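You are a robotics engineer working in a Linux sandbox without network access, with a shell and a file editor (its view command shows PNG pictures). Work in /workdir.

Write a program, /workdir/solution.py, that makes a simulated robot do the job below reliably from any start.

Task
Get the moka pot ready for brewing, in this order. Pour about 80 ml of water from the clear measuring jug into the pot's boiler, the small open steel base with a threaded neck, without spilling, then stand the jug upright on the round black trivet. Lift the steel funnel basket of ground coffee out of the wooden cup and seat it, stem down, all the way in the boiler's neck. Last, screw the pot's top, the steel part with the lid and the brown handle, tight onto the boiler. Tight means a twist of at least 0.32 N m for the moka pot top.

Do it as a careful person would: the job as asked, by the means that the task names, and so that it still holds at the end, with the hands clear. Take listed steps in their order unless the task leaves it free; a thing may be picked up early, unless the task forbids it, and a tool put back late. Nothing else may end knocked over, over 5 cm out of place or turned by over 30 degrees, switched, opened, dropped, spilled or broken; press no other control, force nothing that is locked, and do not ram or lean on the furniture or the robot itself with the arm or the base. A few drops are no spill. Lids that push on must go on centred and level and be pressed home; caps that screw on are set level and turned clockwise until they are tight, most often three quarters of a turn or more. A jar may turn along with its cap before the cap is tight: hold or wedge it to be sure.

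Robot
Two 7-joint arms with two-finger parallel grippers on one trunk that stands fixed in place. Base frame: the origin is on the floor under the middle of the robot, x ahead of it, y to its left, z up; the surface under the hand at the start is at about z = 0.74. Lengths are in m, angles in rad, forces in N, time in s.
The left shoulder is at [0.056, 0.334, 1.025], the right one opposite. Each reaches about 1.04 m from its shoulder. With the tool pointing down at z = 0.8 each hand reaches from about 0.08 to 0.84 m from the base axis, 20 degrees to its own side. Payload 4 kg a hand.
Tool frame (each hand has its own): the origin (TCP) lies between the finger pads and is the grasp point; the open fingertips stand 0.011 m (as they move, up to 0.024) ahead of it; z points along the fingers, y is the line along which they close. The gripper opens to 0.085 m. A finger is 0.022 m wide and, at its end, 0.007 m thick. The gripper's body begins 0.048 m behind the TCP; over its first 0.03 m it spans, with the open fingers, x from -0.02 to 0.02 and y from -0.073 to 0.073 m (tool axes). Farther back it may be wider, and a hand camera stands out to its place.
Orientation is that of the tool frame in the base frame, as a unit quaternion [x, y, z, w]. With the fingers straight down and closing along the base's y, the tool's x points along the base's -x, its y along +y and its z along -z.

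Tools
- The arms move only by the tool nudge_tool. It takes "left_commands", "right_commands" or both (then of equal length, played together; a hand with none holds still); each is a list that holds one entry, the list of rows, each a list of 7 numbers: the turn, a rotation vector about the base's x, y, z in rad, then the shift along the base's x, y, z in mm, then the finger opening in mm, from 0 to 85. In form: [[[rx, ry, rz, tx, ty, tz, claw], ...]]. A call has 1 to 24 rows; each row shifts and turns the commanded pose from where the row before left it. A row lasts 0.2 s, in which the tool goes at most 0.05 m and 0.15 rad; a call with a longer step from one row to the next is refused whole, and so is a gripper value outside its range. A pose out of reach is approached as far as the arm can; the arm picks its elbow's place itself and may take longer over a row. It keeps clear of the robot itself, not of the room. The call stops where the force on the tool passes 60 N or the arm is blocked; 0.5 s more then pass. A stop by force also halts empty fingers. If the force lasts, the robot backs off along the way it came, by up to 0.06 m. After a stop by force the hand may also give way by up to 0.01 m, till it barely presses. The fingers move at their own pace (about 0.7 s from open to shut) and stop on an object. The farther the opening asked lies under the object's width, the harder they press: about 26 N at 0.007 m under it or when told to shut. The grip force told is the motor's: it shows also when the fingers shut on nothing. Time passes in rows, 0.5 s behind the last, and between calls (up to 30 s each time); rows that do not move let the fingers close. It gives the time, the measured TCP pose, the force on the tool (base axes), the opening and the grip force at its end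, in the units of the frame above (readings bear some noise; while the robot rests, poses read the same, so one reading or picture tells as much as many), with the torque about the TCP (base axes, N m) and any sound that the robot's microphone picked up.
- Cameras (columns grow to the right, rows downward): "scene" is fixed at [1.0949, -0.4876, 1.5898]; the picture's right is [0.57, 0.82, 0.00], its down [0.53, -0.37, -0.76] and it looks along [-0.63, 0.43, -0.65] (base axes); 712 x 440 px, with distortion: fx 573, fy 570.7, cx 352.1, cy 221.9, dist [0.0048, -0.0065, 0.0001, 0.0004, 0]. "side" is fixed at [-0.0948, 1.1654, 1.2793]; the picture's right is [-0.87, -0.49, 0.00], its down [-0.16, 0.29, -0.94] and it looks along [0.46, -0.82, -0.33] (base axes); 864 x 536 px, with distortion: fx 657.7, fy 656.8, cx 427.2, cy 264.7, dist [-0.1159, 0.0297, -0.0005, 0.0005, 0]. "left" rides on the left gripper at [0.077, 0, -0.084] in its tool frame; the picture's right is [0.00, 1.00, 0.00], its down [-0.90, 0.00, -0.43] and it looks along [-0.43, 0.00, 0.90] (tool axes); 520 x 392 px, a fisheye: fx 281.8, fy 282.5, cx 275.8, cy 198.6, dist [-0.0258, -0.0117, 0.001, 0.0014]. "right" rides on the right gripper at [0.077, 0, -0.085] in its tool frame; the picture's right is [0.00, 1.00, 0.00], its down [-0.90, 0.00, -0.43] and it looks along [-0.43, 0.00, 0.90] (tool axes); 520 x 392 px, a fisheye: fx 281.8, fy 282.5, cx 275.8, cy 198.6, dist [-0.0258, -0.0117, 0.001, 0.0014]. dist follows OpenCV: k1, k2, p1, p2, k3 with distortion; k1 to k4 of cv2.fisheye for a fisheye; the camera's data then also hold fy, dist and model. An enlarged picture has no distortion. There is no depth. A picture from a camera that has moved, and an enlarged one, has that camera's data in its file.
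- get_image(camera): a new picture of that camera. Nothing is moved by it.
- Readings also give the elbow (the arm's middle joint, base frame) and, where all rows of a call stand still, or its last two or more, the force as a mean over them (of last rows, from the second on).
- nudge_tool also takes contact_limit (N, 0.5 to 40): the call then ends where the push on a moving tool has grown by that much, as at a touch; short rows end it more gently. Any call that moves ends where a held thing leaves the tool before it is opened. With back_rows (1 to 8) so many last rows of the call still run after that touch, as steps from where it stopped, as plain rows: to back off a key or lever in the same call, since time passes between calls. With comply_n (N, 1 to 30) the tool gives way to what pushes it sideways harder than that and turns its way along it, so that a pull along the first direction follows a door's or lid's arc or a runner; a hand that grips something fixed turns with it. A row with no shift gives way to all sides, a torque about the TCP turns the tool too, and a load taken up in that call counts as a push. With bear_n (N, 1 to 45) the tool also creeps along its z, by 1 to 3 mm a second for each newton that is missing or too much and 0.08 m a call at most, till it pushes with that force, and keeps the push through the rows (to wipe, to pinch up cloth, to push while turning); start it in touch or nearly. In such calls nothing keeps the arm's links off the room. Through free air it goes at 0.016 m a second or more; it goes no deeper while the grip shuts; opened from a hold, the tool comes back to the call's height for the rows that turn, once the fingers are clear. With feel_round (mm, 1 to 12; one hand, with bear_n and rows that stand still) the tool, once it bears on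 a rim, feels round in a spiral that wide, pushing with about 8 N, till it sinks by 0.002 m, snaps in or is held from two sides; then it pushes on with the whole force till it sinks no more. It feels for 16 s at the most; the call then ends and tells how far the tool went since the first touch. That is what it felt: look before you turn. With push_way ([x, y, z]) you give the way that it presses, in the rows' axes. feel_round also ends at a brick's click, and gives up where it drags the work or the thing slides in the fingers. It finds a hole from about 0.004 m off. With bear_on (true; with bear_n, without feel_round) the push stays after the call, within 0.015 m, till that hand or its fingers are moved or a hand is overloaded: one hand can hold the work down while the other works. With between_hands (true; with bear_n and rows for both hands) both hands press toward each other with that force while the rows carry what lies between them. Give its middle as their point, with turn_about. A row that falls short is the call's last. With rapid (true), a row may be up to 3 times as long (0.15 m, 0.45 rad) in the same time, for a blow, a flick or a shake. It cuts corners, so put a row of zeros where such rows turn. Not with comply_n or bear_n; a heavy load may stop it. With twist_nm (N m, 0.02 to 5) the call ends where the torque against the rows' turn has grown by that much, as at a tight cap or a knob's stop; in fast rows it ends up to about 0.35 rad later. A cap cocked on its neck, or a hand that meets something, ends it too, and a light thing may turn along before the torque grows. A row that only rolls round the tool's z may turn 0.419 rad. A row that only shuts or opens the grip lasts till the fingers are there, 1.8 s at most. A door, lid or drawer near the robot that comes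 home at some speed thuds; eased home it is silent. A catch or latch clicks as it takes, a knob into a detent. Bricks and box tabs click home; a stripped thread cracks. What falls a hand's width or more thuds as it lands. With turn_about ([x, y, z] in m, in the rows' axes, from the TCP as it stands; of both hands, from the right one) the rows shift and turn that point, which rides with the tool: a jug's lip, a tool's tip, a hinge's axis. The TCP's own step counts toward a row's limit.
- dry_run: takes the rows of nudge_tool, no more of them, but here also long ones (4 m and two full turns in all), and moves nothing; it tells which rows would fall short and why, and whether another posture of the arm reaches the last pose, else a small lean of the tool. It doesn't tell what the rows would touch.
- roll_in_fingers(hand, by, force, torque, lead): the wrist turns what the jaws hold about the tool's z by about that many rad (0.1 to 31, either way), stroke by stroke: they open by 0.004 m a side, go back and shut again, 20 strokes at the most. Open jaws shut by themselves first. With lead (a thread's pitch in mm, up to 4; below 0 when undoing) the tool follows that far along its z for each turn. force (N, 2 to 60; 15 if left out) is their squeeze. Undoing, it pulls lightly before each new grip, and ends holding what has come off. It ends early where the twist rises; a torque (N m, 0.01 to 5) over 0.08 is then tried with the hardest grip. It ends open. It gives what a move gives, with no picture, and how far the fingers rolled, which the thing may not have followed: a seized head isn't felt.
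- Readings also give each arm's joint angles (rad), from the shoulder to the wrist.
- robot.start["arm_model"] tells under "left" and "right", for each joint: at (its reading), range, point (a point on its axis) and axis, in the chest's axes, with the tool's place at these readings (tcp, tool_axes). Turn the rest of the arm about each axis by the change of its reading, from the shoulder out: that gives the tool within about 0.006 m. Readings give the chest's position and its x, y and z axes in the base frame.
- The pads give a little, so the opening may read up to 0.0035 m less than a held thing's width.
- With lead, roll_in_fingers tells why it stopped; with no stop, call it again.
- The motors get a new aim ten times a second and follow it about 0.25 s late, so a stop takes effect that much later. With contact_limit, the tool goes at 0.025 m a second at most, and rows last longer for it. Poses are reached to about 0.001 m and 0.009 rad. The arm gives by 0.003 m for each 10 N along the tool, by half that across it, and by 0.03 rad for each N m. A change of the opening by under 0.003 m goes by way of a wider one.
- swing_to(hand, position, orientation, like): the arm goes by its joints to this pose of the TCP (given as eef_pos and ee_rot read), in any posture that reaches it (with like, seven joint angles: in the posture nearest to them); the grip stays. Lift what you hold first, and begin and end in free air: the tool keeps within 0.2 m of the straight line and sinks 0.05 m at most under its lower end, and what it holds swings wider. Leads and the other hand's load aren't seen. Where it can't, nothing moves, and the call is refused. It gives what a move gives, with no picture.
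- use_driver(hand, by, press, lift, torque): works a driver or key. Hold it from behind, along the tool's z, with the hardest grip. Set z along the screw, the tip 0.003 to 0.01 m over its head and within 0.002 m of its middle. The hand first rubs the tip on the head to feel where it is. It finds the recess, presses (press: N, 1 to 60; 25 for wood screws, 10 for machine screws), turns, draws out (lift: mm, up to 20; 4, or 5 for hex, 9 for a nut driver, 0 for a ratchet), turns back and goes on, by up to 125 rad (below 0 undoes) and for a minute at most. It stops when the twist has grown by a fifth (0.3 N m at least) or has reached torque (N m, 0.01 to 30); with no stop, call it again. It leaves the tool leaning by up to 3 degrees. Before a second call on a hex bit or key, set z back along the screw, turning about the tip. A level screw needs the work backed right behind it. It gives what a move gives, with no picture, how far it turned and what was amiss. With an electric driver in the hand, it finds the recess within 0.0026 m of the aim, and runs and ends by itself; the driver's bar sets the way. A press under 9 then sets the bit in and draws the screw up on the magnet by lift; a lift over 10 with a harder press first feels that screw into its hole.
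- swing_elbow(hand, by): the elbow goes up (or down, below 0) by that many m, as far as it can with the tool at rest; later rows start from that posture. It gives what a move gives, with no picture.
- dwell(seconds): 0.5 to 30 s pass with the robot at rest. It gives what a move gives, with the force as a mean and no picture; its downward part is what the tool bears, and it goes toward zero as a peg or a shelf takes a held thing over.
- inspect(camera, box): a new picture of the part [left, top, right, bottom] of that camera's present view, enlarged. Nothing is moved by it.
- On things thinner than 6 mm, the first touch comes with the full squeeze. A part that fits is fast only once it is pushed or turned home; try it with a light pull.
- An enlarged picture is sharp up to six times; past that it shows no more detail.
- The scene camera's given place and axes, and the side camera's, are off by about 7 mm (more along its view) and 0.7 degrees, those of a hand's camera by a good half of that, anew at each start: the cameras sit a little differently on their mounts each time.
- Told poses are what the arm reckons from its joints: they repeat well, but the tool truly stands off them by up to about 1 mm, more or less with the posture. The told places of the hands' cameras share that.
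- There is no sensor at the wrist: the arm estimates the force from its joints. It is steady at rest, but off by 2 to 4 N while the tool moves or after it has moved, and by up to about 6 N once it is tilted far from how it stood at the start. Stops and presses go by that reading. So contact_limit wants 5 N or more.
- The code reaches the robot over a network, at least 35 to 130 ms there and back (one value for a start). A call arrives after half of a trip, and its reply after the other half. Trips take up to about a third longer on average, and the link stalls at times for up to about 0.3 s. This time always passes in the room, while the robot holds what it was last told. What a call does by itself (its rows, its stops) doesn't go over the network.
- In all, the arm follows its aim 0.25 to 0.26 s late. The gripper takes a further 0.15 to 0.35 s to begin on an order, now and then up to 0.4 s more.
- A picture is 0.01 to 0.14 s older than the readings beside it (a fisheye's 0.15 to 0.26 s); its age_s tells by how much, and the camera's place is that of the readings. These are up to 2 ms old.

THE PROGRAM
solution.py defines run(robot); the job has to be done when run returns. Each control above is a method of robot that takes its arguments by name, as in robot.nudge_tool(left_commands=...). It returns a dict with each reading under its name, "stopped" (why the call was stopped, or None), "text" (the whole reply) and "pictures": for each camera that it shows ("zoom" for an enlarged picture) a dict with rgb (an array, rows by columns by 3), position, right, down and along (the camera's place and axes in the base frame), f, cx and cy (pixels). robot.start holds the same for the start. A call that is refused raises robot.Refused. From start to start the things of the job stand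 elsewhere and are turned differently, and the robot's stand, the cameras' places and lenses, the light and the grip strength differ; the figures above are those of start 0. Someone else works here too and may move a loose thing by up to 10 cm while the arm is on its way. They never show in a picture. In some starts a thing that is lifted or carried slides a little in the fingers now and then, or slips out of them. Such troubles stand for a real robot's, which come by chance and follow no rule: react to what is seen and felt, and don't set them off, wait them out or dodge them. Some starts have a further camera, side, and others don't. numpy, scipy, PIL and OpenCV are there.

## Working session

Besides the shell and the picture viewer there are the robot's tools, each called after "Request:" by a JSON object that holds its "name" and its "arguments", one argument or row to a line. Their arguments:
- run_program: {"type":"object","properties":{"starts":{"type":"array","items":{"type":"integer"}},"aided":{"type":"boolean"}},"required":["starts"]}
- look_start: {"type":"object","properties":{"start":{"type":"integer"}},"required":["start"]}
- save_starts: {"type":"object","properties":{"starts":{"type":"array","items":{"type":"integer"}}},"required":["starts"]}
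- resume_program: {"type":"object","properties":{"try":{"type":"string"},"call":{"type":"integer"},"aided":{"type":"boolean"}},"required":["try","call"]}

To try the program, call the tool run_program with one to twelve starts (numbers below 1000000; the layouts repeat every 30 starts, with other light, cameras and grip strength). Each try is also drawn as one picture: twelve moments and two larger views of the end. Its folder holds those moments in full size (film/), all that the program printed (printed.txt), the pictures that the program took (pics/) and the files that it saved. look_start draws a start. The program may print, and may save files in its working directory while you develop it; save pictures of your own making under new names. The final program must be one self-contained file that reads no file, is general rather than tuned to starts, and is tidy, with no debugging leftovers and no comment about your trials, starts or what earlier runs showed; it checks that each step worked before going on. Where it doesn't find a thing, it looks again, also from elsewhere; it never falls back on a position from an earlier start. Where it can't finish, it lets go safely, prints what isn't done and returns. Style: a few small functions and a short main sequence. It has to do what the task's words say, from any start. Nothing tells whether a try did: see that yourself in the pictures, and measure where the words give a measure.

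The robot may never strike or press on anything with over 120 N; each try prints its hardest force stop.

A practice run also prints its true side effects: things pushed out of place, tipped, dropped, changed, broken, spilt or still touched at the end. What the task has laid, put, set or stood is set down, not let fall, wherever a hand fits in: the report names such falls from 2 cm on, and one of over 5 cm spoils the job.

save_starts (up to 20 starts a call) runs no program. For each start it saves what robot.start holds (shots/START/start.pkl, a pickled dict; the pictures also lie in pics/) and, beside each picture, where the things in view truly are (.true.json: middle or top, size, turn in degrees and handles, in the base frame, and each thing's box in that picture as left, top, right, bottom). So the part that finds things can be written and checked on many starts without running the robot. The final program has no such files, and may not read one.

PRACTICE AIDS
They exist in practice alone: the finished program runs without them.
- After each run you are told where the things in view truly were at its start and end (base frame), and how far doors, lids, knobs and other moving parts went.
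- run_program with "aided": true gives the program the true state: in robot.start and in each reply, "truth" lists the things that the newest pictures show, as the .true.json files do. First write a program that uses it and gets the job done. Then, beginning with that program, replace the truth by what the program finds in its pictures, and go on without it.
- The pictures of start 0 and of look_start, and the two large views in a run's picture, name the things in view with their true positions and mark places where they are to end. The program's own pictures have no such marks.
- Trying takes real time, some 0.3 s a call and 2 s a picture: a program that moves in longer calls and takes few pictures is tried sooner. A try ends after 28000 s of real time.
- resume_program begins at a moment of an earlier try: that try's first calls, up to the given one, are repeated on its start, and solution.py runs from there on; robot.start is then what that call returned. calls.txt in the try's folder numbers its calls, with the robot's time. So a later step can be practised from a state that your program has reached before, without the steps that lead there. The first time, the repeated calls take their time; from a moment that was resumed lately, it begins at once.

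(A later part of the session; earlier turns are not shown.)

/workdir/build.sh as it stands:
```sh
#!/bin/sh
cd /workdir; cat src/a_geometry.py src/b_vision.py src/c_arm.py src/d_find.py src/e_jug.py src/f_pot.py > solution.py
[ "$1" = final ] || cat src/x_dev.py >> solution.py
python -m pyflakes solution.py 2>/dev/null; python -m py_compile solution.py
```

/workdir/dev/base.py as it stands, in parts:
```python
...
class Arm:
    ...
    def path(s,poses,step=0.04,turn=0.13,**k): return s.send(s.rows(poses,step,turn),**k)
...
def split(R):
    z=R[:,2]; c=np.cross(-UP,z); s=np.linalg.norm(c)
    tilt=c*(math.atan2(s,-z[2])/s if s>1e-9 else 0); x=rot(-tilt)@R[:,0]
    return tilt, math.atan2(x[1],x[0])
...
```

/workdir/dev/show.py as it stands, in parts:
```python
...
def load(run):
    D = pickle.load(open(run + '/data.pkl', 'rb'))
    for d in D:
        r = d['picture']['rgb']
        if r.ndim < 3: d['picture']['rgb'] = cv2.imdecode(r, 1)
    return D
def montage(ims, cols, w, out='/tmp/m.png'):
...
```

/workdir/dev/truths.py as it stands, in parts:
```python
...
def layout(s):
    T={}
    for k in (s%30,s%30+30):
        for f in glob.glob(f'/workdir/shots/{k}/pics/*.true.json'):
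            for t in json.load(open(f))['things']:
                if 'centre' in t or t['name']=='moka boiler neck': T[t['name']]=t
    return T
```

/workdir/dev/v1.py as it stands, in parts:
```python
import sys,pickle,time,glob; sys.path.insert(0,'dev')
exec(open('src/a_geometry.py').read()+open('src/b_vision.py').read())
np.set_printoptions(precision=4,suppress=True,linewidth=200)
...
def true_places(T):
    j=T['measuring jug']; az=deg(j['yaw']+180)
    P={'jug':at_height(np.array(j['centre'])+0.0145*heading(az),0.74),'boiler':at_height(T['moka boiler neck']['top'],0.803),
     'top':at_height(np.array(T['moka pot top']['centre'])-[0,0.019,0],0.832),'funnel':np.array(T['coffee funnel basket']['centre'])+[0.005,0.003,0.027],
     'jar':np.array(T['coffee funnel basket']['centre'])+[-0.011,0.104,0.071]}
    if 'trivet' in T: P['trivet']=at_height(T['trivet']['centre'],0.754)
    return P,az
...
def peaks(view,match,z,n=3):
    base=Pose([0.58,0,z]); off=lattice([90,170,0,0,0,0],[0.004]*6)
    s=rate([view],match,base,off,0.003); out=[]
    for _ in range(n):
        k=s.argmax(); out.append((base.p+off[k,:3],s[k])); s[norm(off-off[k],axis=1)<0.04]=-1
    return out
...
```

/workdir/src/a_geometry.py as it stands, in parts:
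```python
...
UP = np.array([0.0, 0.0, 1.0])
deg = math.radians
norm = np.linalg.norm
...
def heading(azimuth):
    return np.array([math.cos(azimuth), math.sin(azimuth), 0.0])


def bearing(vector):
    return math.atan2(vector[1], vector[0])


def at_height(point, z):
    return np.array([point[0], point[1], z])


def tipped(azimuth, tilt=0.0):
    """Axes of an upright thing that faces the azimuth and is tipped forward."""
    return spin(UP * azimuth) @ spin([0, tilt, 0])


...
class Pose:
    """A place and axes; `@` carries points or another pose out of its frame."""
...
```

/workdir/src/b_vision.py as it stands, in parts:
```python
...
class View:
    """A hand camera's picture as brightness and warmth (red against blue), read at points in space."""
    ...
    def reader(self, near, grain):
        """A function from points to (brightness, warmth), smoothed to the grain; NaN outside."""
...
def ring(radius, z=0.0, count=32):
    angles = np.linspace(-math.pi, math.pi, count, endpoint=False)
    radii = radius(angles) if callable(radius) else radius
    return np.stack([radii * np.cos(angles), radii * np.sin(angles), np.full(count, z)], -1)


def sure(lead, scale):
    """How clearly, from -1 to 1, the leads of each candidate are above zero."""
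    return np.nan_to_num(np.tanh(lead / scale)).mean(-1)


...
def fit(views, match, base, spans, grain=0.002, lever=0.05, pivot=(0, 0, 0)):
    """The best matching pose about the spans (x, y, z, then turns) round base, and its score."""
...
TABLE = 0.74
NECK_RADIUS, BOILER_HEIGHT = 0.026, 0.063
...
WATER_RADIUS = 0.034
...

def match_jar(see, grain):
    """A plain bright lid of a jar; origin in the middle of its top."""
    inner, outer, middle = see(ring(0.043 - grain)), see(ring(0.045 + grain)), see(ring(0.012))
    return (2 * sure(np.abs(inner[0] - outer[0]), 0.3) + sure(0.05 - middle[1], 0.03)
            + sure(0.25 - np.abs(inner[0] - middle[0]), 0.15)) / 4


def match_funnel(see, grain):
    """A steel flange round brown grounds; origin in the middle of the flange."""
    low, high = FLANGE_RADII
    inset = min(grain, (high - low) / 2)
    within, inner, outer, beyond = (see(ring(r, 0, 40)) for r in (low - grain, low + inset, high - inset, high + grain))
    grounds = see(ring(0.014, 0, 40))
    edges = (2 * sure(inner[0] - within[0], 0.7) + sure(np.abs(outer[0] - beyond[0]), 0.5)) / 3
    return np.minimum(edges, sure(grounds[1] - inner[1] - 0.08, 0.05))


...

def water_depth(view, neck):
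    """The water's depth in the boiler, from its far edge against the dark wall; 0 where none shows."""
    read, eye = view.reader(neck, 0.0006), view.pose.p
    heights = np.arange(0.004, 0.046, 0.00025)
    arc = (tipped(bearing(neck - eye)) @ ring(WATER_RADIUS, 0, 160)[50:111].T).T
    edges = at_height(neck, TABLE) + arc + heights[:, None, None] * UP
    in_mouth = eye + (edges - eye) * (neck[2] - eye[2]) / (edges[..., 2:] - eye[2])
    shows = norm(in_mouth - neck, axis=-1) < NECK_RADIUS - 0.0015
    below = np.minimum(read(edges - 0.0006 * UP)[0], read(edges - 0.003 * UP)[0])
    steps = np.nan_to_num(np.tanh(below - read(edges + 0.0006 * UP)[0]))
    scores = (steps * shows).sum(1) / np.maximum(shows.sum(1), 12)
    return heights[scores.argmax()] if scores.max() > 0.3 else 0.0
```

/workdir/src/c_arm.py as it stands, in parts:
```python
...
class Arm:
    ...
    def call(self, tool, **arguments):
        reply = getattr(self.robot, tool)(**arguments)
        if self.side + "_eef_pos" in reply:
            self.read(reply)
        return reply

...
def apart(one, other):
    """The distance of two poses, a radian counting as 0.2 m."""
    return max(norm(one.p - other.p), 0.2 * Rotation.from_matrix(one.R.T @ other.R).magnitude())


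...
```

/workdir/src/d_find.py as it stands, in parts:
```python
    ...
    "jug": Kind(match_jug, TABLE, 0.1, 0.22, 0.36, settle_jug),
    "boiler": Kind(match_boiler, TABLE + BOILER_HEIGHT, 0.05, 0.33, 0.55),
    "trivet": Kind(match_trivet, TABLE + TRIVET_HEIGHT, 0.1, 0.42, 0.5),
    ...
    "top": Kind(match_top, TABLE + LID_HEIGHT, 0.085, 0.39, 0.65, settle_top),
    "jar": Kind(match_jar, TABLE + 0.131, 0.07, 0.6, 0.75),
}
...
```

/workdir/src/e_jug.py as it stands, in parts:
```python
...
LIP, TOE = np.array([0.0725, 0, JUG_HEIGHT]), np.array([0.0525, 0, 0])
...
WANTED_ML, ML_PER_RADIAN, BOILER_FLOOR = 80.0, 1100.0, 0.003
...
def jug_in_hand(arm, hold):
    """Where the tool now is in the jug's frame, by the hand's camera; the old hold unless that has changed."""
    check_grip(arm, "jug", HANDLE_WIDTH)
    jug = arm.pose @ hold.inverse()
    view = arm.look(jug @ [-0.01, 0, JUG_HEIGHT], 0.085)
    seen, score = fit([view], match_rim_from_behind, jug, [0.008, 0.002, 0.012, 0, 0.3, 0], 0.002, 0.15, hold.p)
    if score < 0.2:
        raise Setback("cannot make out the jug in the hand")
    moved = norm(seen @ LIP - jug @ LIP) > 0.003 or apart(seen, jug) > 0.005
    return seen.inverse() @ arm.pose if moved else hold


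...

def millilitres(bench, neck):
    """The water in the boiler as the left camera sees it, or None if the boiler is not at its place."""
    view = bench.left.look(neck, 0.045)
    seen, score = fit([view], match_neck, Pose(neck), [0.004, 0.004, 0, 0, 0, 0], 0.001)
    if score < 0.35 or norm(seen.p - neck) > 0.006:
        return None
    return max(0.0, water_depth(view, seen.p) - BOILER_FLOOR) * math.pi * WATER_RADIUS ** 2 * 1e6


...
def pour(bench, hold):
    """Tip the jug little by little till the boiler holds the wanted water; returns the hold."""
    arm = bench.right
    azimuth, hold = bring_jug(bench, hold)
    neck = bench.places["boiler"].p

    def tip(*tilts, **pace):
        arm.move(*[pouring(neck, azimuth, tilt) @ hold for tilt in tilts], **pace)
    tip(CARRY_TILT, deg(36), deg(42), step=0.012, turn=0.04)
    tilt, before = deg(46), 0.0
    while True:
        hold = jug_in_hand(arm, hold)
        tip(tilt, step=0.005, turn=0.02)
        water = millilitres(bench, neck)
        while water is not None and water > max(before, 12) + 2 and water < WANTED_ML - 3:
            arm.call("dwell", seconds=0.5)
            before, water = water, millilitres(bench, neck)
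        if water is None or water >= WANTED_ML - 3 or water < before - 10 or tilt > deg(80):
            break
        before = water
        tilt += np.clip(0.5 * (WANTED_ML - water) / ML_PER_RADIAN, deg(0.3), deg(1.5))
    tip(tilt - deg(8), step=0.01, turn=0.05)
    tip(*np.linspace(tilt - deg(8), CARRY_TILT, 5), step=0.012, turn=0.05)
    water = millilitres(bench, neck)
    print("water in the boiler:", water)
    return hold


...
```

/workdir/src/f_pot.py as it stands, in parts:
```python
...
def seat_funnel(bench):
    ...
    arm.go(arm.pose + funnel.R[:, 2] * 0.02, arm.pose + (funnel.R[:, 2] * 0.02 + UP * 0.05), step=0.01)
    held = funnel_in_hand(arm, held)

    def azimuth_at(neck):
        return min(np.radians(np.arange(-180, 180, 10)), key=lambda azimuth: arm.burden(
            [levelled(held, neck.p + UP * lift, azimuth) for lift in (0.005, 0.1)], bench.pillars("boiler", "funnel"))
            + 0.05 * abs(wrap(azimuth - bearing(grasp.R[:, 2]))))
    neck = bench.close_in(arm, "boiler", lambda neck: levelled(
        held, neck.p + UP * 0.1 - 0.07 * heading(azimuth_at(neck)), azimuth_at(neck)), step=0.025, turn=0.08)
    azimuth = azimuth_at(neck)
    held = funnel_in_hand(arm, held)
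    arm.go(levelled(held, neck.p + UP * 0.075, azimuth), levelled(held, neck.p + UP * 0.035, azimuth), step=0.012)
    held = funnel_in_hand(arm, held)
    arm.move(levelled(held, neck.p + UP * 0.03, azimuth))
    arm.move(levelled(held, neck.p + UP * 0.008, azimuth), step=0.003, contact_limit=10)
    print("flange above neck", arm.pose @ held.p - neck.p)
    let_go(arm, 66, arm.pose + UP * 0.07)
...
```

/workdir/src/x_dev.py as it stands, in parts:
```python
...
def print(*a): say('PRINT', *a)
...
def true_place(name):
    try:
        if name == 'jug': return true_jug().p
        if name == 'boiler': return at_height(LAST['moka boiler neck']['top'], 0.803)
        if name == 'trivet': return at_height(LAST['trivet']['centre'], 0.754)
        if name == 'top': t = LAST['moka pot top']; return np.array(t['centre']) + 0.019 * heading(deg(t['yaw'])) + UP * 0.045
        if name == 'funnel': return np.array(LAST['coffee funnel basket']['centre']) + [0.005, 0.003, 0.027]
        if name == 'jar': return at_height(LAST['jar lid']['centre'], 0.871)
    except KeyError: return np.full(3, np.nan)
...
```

View /tmp/m.png

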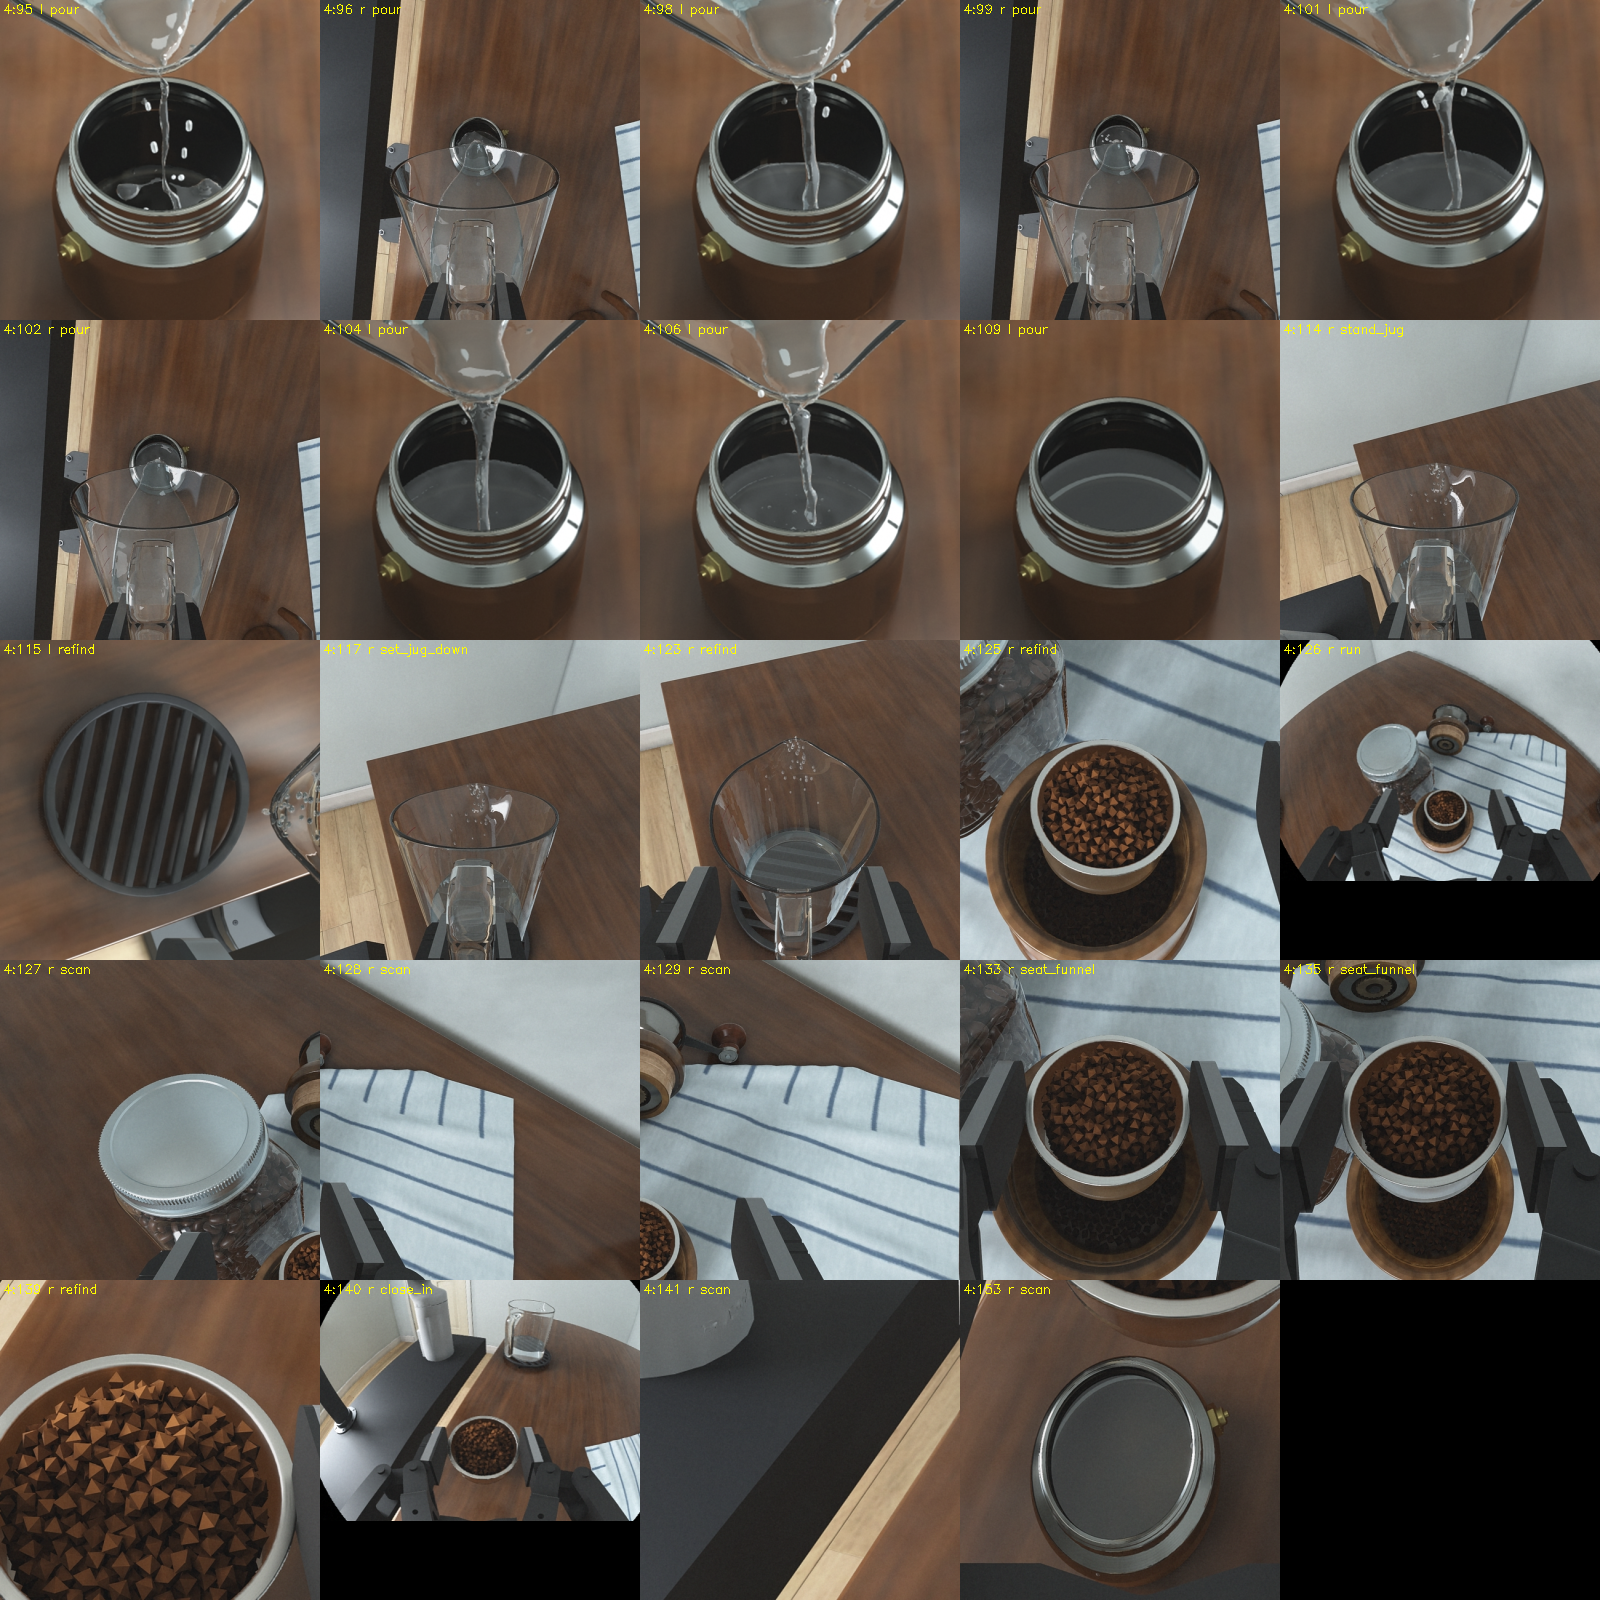

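```bash
cd /workdir && cat > dev/v5.py <<'EOF'
import sys,pickle,time,glob; sys.path.insert(0,'dev')
exec(open('src/a_geometry.py').read()+open('src/b_vision.py').read())
from show import load
import matplotlib; matplotlib.use('Agg'); import matplotlib.pyplot as plt
def profile(view,neck):
    read, eye = view.reader(neck, 0.0006), view.pose.p
    heights = np.arange(0.0, 0.05, 0.00025)
    arc = (tipped(bearing(neck - eye)) @ ring(WATER_RADIUS, 0, 160)[50:111].T).T
    edges = at_height(neck, TABLE) + arc + heights[:, None, None] * UP
    in_mouth = eye + (edges - eye) * (neck[2] - eye[2]) / (edges[..., 2:] - eye[2])
    shows = norm(in_mouth - neck, axis=-1) < NECK_RADIUS - 0.0015
    b=read(edges)[0]; b[~shows]=np.nan
    return heights,b
items=[]
for run in sys.argv[1:]:
  for f in sorted(glob.glob('runs/'+run+'*')):
    P=[d for d in load(f) if 'millilitres' in d['tag']]
    for d in P[:1]+P[8:]:
        v=View(d['picture'],Pose(*d['tool']),Pose(*d['mount'])); neck=at_height(d['truth']['moka boiler neck']['top'],0.803)
        seen,_=fit([v],match_neck,Pose(neck),[.004,.004,0,0,0,0],0.001)
        items.append((f[5:]+':'+str(d['n']),*profile(v,seen.p),water_depth(v,seen.p)))
n=len(items); fig,ax=plt.subplots((n+5)//6,12,figsize=(18,3*((n+5)//6)),squeeze=False)
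for k,(name,h,b,w) in enumerate(items):
    a=ax[k//6,k%6*2]; a.imshow(b,origin='lower',aspect='auto',extent=(0,1,0,50),vmin=2.8,vmax=4.6,cmap='gray'); a.set_title(name,fontsize=7); a.set_xticks([])
    a=ax[k//6,k%6*2+1]; a.plot(np.nanmedian(b,1),h*1000); a.axhline(w*1000,c='r',lw=.5); a.set_ylim(0,50); a.set_xlim(2.6,4.6); a.set_yticks([])
plt.tight_layout(); plt.savefig('/tmp/m.png',dpi=85)
EOF
python dev/v5.py 018 019 2>&1 | grep -v -i "warn\|return"
```

```text
Traceback (most recent call last):
  File "/workdir/dev/v5.py", line 4, in <module>
    import matplotlib; matplotlib.use('Agg'); import matplotlib.pyplot as plt
    ^^^^^^^^^^^^^^^^^
ModuleNotFoundError: No module named 'matplotlib'
```

View /tmp/m.png

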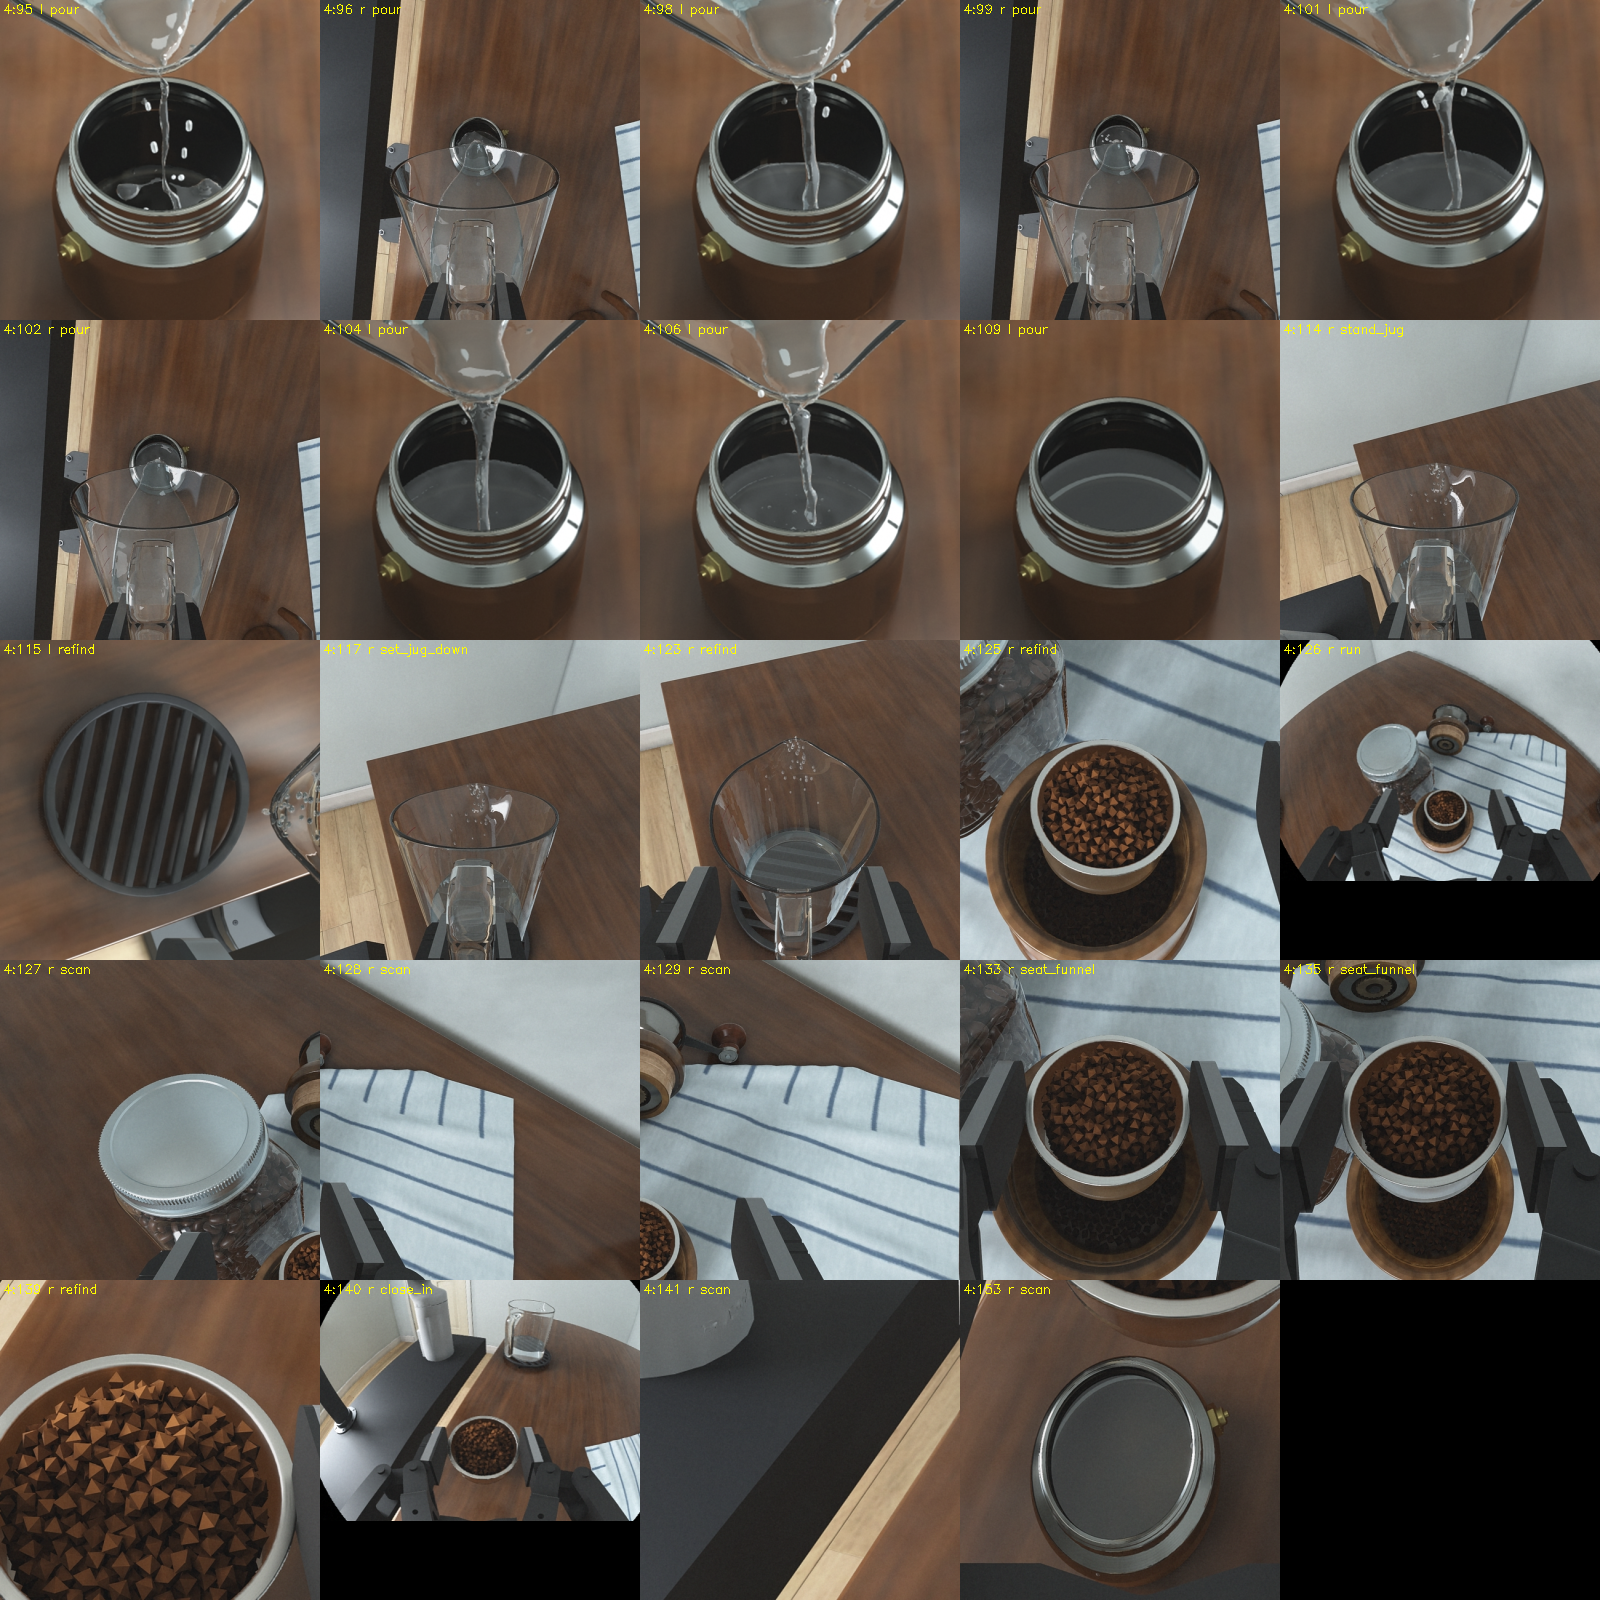

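```bash
cd /workdir && python - <<'EOF'
s=open('dev/v5.py').read()
s=s.replace("import matplotlib; matplotlib.use('Agg'); import matplotlib.pyplot as plt\n","from show import montage\n")
s=s[:s.index('n=len(items)')]+'''ims=[]
for name,h,b,w in items:
    im=np.clip((np.nan_to_num(b,nan=4.6)-2.8)/1.8*255,0,255).astype(np.uint8)
    im=cv2.cvtColor(np.c_[cv2.resize(im,(120,200)),np.zeros((200,80),np.uint8)],8)
    for k,m in enumerate(np.nanmedian(b,1)):
        if np.isfinite(m): im[k,int(np.clip(120+(m-2.6)*40,120,199))]=(0,255,0)
    im[int(w*4000),110:130]=(255,0,0)
    ims.append((im[::-1],name))
montage(ims,7,200)
'''
open('dev/v5.py','w').write(s)
EOF
rm /tmp/m.png; python dev/v5.py 018 019 2>&1 | grep -v -i "warn\|return"
```

```text
(no output)
```

View /tmp/m.png

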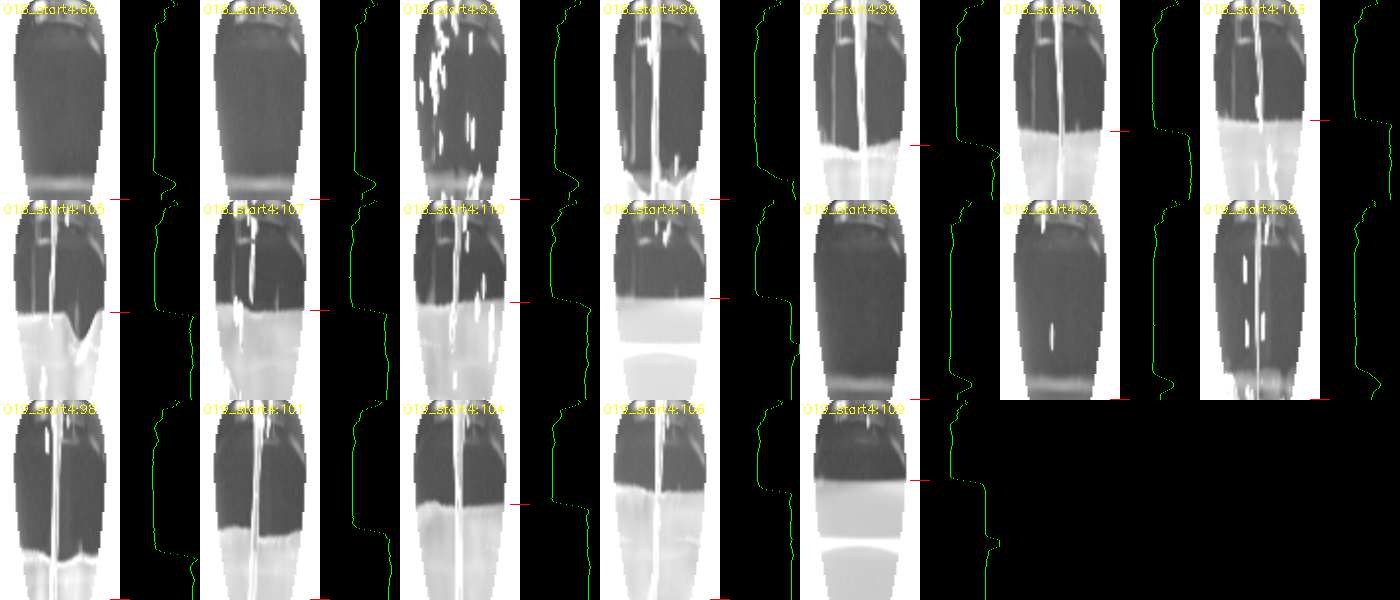

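```bash
cd /workdir && python - <<'EOF'
s=open('src/b_vision.py').read()
s=s[:s.index('def water_depth')]+'''def water_level(view, neck):
    """The water's height over the table, from its far edge against the boiler's dark wall; 0 where none shows."""
    eye, heights = view.pose.p, np.arange(0.004, 0.046, 0.00025)
    arc = ring(WATER_RADIUS, 0, 160)[50:111] @ tipped(bearing(neck - eye)).T
    edges = at_height(neck, TABLE) + arc + heights[:, None, None] * UP
    in_mouth = eye + (edges - eye) * (neck[2] - eye[2]) / (edges[..., 2:] - eye[2])
    hidden = norm(in_mouth - neck, axis=-1) > NECK_RADIUS - 0.0015
    profile = np.ma.median(np.ma.array(view.reader(neck, 0.0006)(edges)[0], mask=hidden), axis=1).filled(np.nan)
    steps = np.nan_to_num(np.correlate(profile, np.repeat([0.1, 0, -0.1], [10, 1, 10]), "valid"))
    return heights[steps.argmax() + 10] if steps.max() > 0.3 and steps.argmax() > 2 else 0.0
'''
old=s[s.index('def match_jar'):s.index('def match_funnel')]
new='''def match_jar(see, grain):
    """A jar's plain bright lid; origin in the middle of its top."""
    inner, outer, middle = see(ring(0.042 - grain)), see(ring(0.046 + grain)), see(ring(0.02))
    return np.minimum(sure(inner[0] - outer[0], 0.3), sure(0.05 - middle[1], 0.03))


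'''
s=s.replace(old,new)
open('src/b_vision.py','w').write(s)

s=open('src/e_jug.py').read()
s=s.replace("water_depth(view","water_level(view")
s=s.replace("moved = norm(seen @ LIP - jug @ LIP) > 0.003 or apart(seen, jug) > 0.005","moved = norm(seen @ LIP - jug @ LIP) > 0.006 or apart(seen, jug) > 0.008")
old=s[s.index("    tilt, before = deg(46), 0.0"):s.index("    tip(tilt - deg(8), step")]
new='''    tilt, before, water = deg(44), 0.0, 0.0
    while water is not None and before - 10 < water < WANTED_ML - 2 and tilt < deg(85):
        if water < before + 2:
            hold = jug_in_hand(arm, hold)
            tilt += np.clip(0.6 * (WANTED_ML - water) / ML_PER_RADIAN, deg(0.3), deg(1))
            tip(tilt, step=0.005, turn=0.02)
        arm.call("dwell", seconds=0.5)
        before, water = water, millilitres(bench, neck)
'''
s=s.replace(old,new)
open('src/e_jug.py','w').write(s)
s=open('src/f_pot.py').read()
s=s.replace("held, neck.p + UP * 0.1 - 0.07 * heading(azimuth_at(neck))","held, neck.p + UP * 0.075 - 0.115 * heading(azimuth_at(neck))")
open('src/f_pot.py','w').write(s)
s=open('src/d_find.py').read()
s=s.replace("0.05, 0.33, 0.55)","0.05, 0.3, 0.45)")
open('src/d_find.py','w').write(s)
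EOF
sed -i 's/water_depth/water_level/' dev/v5.py
cat > dev/v6.py <<'EOF'
import sys,pickle,time,glob; sys.path.insert(0,'dev')
from v1 import *
from show import load
for f in sorted(glob.glob('runs/018*')+glob.glob('runs/019*')):
    out=[]
    for d in load(f):
        v=View(d['picture'],Pose(*d['tool']),Pose(*d['mount']))
        if 'millilitres' in d['tag']:
            neck=at_height(d['truth']['moka boiler neck']['top'],0.803)
            seen,_=fit([v],match_neck,Pose(neck),[.004,.004,0,0,0,0],0.001); out.append(round(water_level(v,seen.p)*1000,1))
        if f.startswith('runs/019') and d['n']==126: print('jar wide',[(p.round(3),round(s,2)) for p,s in peaks(v,match_jar,0.871)])
        if f.startswith('runs/019') and d['n'] in (127,128,129):
            c={127:[.729,.205],128:[.865,.057],129:[.829,.093]}[d['n']]; p,sc=fit([v],match_jar,Pose([*c,.871]),[.02,.02,0,0,0,0]); print('jar',p.p,sc)
    print(*out)
for f in sorted(glob.glob('runs/015_*')):
    D=load(f); s=int(f.split('start')[1]); P,az=true_places({**layout(s),**D[-1]['truth']})
    for d in D[:2]:
        v=View(d['picture'],Pose(*d['tool']))
        print(s,' '.join(('*' if norm(p-P['jar'])<0.02 else '')+f'{sc:.2f}' for p,sc in peaks(v,match_jar,0.871)))
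EOF
python dev/v6.py 2>&1 | grep -v -i "warn"
```

```text
0.0 0.0 0.0 0.0 0.0 0.0 0.0 0.0 0.0 0.0 0.0 13.8 17.0 19.8 21.5 22.3 24.5 25.3
jar wide [(array([0.728, 0.204, 0.871]), np.float64(0.9)), (array([0.868, 0.052, 0.871]), np.float64(0.57)), (array([0.828, 0.028, 0.871]), np.float64(0.51))]
jar [0.7285 0.1992 0.871 ] 0.6867982745170593
jar [0.868  0.0558 0.871 ] 0.38868606090545654
jar [0.8244 0.0959 0.871 ] 0.38700807094573975
0.0 0.0 0.0 0.0 0.0 0.0 0.0 0.0 0.0 0.0 11.5 17.3 23.5 27.3 29.5
1 0.57 *0.55 0.54
1 *0.85 0.65 0.58
2 0.60 0.52 0.50
2 *0.82 0.66 0.59
4 *0.68 0.63 0.60
4 *0.87 0.66 0.62
5 *0.65 0.56 0.51
5 *0.85 0.65 0.60
7 0.59 *0.55 0.52
7 *0.86 0.65 0.58
```

```bash
cd /workdir && sed -i 's/0.07, 0.6, 0.75)/0.07, 0.6, 0.55)/' src/d_find.py && ./build.sh && cat > dev/log.sh <<'EOF'
#!/bin/sh
# log.sh RUN [grep -v pattern]
for d in runs/$1*; do echo "== $d"; grep -v "ml 0.0\|hand same\|${2:-@@@}" $d/log.txt | cut -c1-170; done
EOF
chmod +x dev/log.sh
```

```text
(no output)
```

Request:
{"name": "run_program", "arguments": {
  "starts": [4,8],
  "aided": true
}}

```text
start 4: the program ran to its end; ended at 308 s after 242 calls; force stops 0; side effects: moka top is still touched; picture: runs/020_start4/film.png
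truly, at the start (base frame, m): measuring jug middle [0.378, -0.146, 0.812], turned 171.0 degrees; moka boiler middle [0.32, 0.078, 0.771], turned 41.0 degrees; trivet top [0.317, 0.404, 0.754], turned 149.0 degrees; coffee funnel basket middle [0.742, 0.104, 0.8], turned -33.0 degrees; moka boiler neck top [0.318, 0.076, 0.746], turned 168.0 degrees; moka pot lid middle [0.53, -0.15, 0.836], turned to -0.0 degrees (shut 0.0, open 112.0); moka pot top middle [0.53, -0.131, 0.787], turned -90.0 degrees; jar lid middle [0.731, 0.208, 0.863], turned 8.0 degrees; trivet middle [0.317, 0.404, 0.747], turned 149.0 degrees; steel measuring spoon middle [0.537, -0.332, 0.743], turned 75.0 degrees; coffee bean jar middle [0.731, 0.208, 0.805], turned 8.0 degrees; tall tumbler middle [0.71, -0.31, 0.798], turned -90.0 degrees; wooden grounds cup middle [0.737, 0.101, 0.778], turned -70.0 degrees
truly, at the end (base frame, m): measuring jug middle [0.31, 0.387, 0.827], turned -110.0 degrees; moka boiler middle [0.321, 0.078, 0.771], turned 41.0 degrees; trivet top [0.317, 0.404, 0.754], turned 149.0 degrees; coffee funnel basket middle [0.318, 0.076, 0.775], turned 14.0 degrees; moka boiler neck top [0.318, 0.076, 0.746], turned 168.0 degrees; moka pot lid middle [0.389, 0.191, 1.029], turned to -0.0 degrees (shut 0.0, open 112.0); moka pot top middle [0.371, 0.183, 0.98], turned 22.0 degrees; trivet middle [0.317, 0.404, 0.747], turned 149.0 degrees; jar lid middle [0.731, 0.208, 0.863], turned 8.0 degrees; coffee bean jar middle [0.731, 0.208, 0.805], turned 8.0 degrees; wooden grounds cup middle [0.737, 0.101, 0.778], turned -70.0 degrees
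truly, parts that move: moka pot lid turns from 0 (shut) to 112 (open) degrees: -0 at the start, -0 to -0 on the way, -0 at the end; frother switch slides from 0 (shut) to 8 (open) mm: 0 at the start, 0 to 0 on the way, 0 at the end; mill crank turns from 0 (shut) to 360 (open) degrees: -0 at the start, -0 to -0 on the way, -0 at the end
CRASH y", line 896, in screw_top
    neck = bench.close_in(arm, "boiler", lambda neck: (lambda pose: pose + -0.08 * pose.R[:, 0])(over(neck, 0.03)), step=0.025, turn=0.12)
  File "solution.py", line 543, in close_in
    raise Setback(f"the {name} keeps moving")
<run_path>.Setback: the boiler keeps moving

start 8: the program ran to its end; ended at 348 s after 246 calls; force stops 0; side effects: none; picture: runs/020_start8/film.png
truly, at the start (base frame, m): measuring jug middle [0.366, -0.209, 0.812], turned 141.0 degrees; moka boiler middle [0.307, -0.035, 0.771], turned -111.0 degrees; trivet top [0.352, 0.29, 0.754], turned 34.0 degrees; coffee funnel basket middle [0.742, 0.154, 0.8], turned -33.0 degrees; moka boiler neck top [0.308, -0.032, 0.746], turned 16.0 degrees; moka pot lid middle [0.53, -0.1, 0.836], turned to -0.0 degrees (shut 0.0, open 112.0); moka pot top middle [0.53, -0.081, 0.787], turned -90.0 degrees; steel measuring spoon middle [0.537, -0.282, 0.743], turned 75.0 degrees; trivet middle [0.352, 0.29, 0.747], turned 34.0 degrees; jar lid middle [0.731, 0.258, 0.863], turned 8.0 degrees
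truly, at the end (base frame, m): measuring jug middle [0.356, 0.277, 0.827], turned -91.0 degrees; moka boiler middle [0.315, -0.029, 0.771], turned 177.0 degrees; trivet top [0.352, 0.29, 0.754], turned 34.0 degrees; coffee funnel basket middle [0.317, -0.03, 0.775], turned -48.0 degrees; moka boiler neck top [0.318, -0.029, 0.746], turned -57.0 degrees
truly, parts that move: moka pot lid turns from 0 (shut) to 112 (open) degrees: -0 at the start, -0 to -0 on the way, -0 at the end; frother switch slides from 0 (shut) to 8 (open) mm: 0 at the start, 0 to 0 on the way, 0 at the end; frother whisk turns from 0 (shut) to 360 (open) degrees: -0 at the start, -0 to -0 on the way, -0 at the end; mill crank turns from 0 (shut) to 360 (open) degrees: -0 at the start, -0 to -0 on the way, -0 at the end
```

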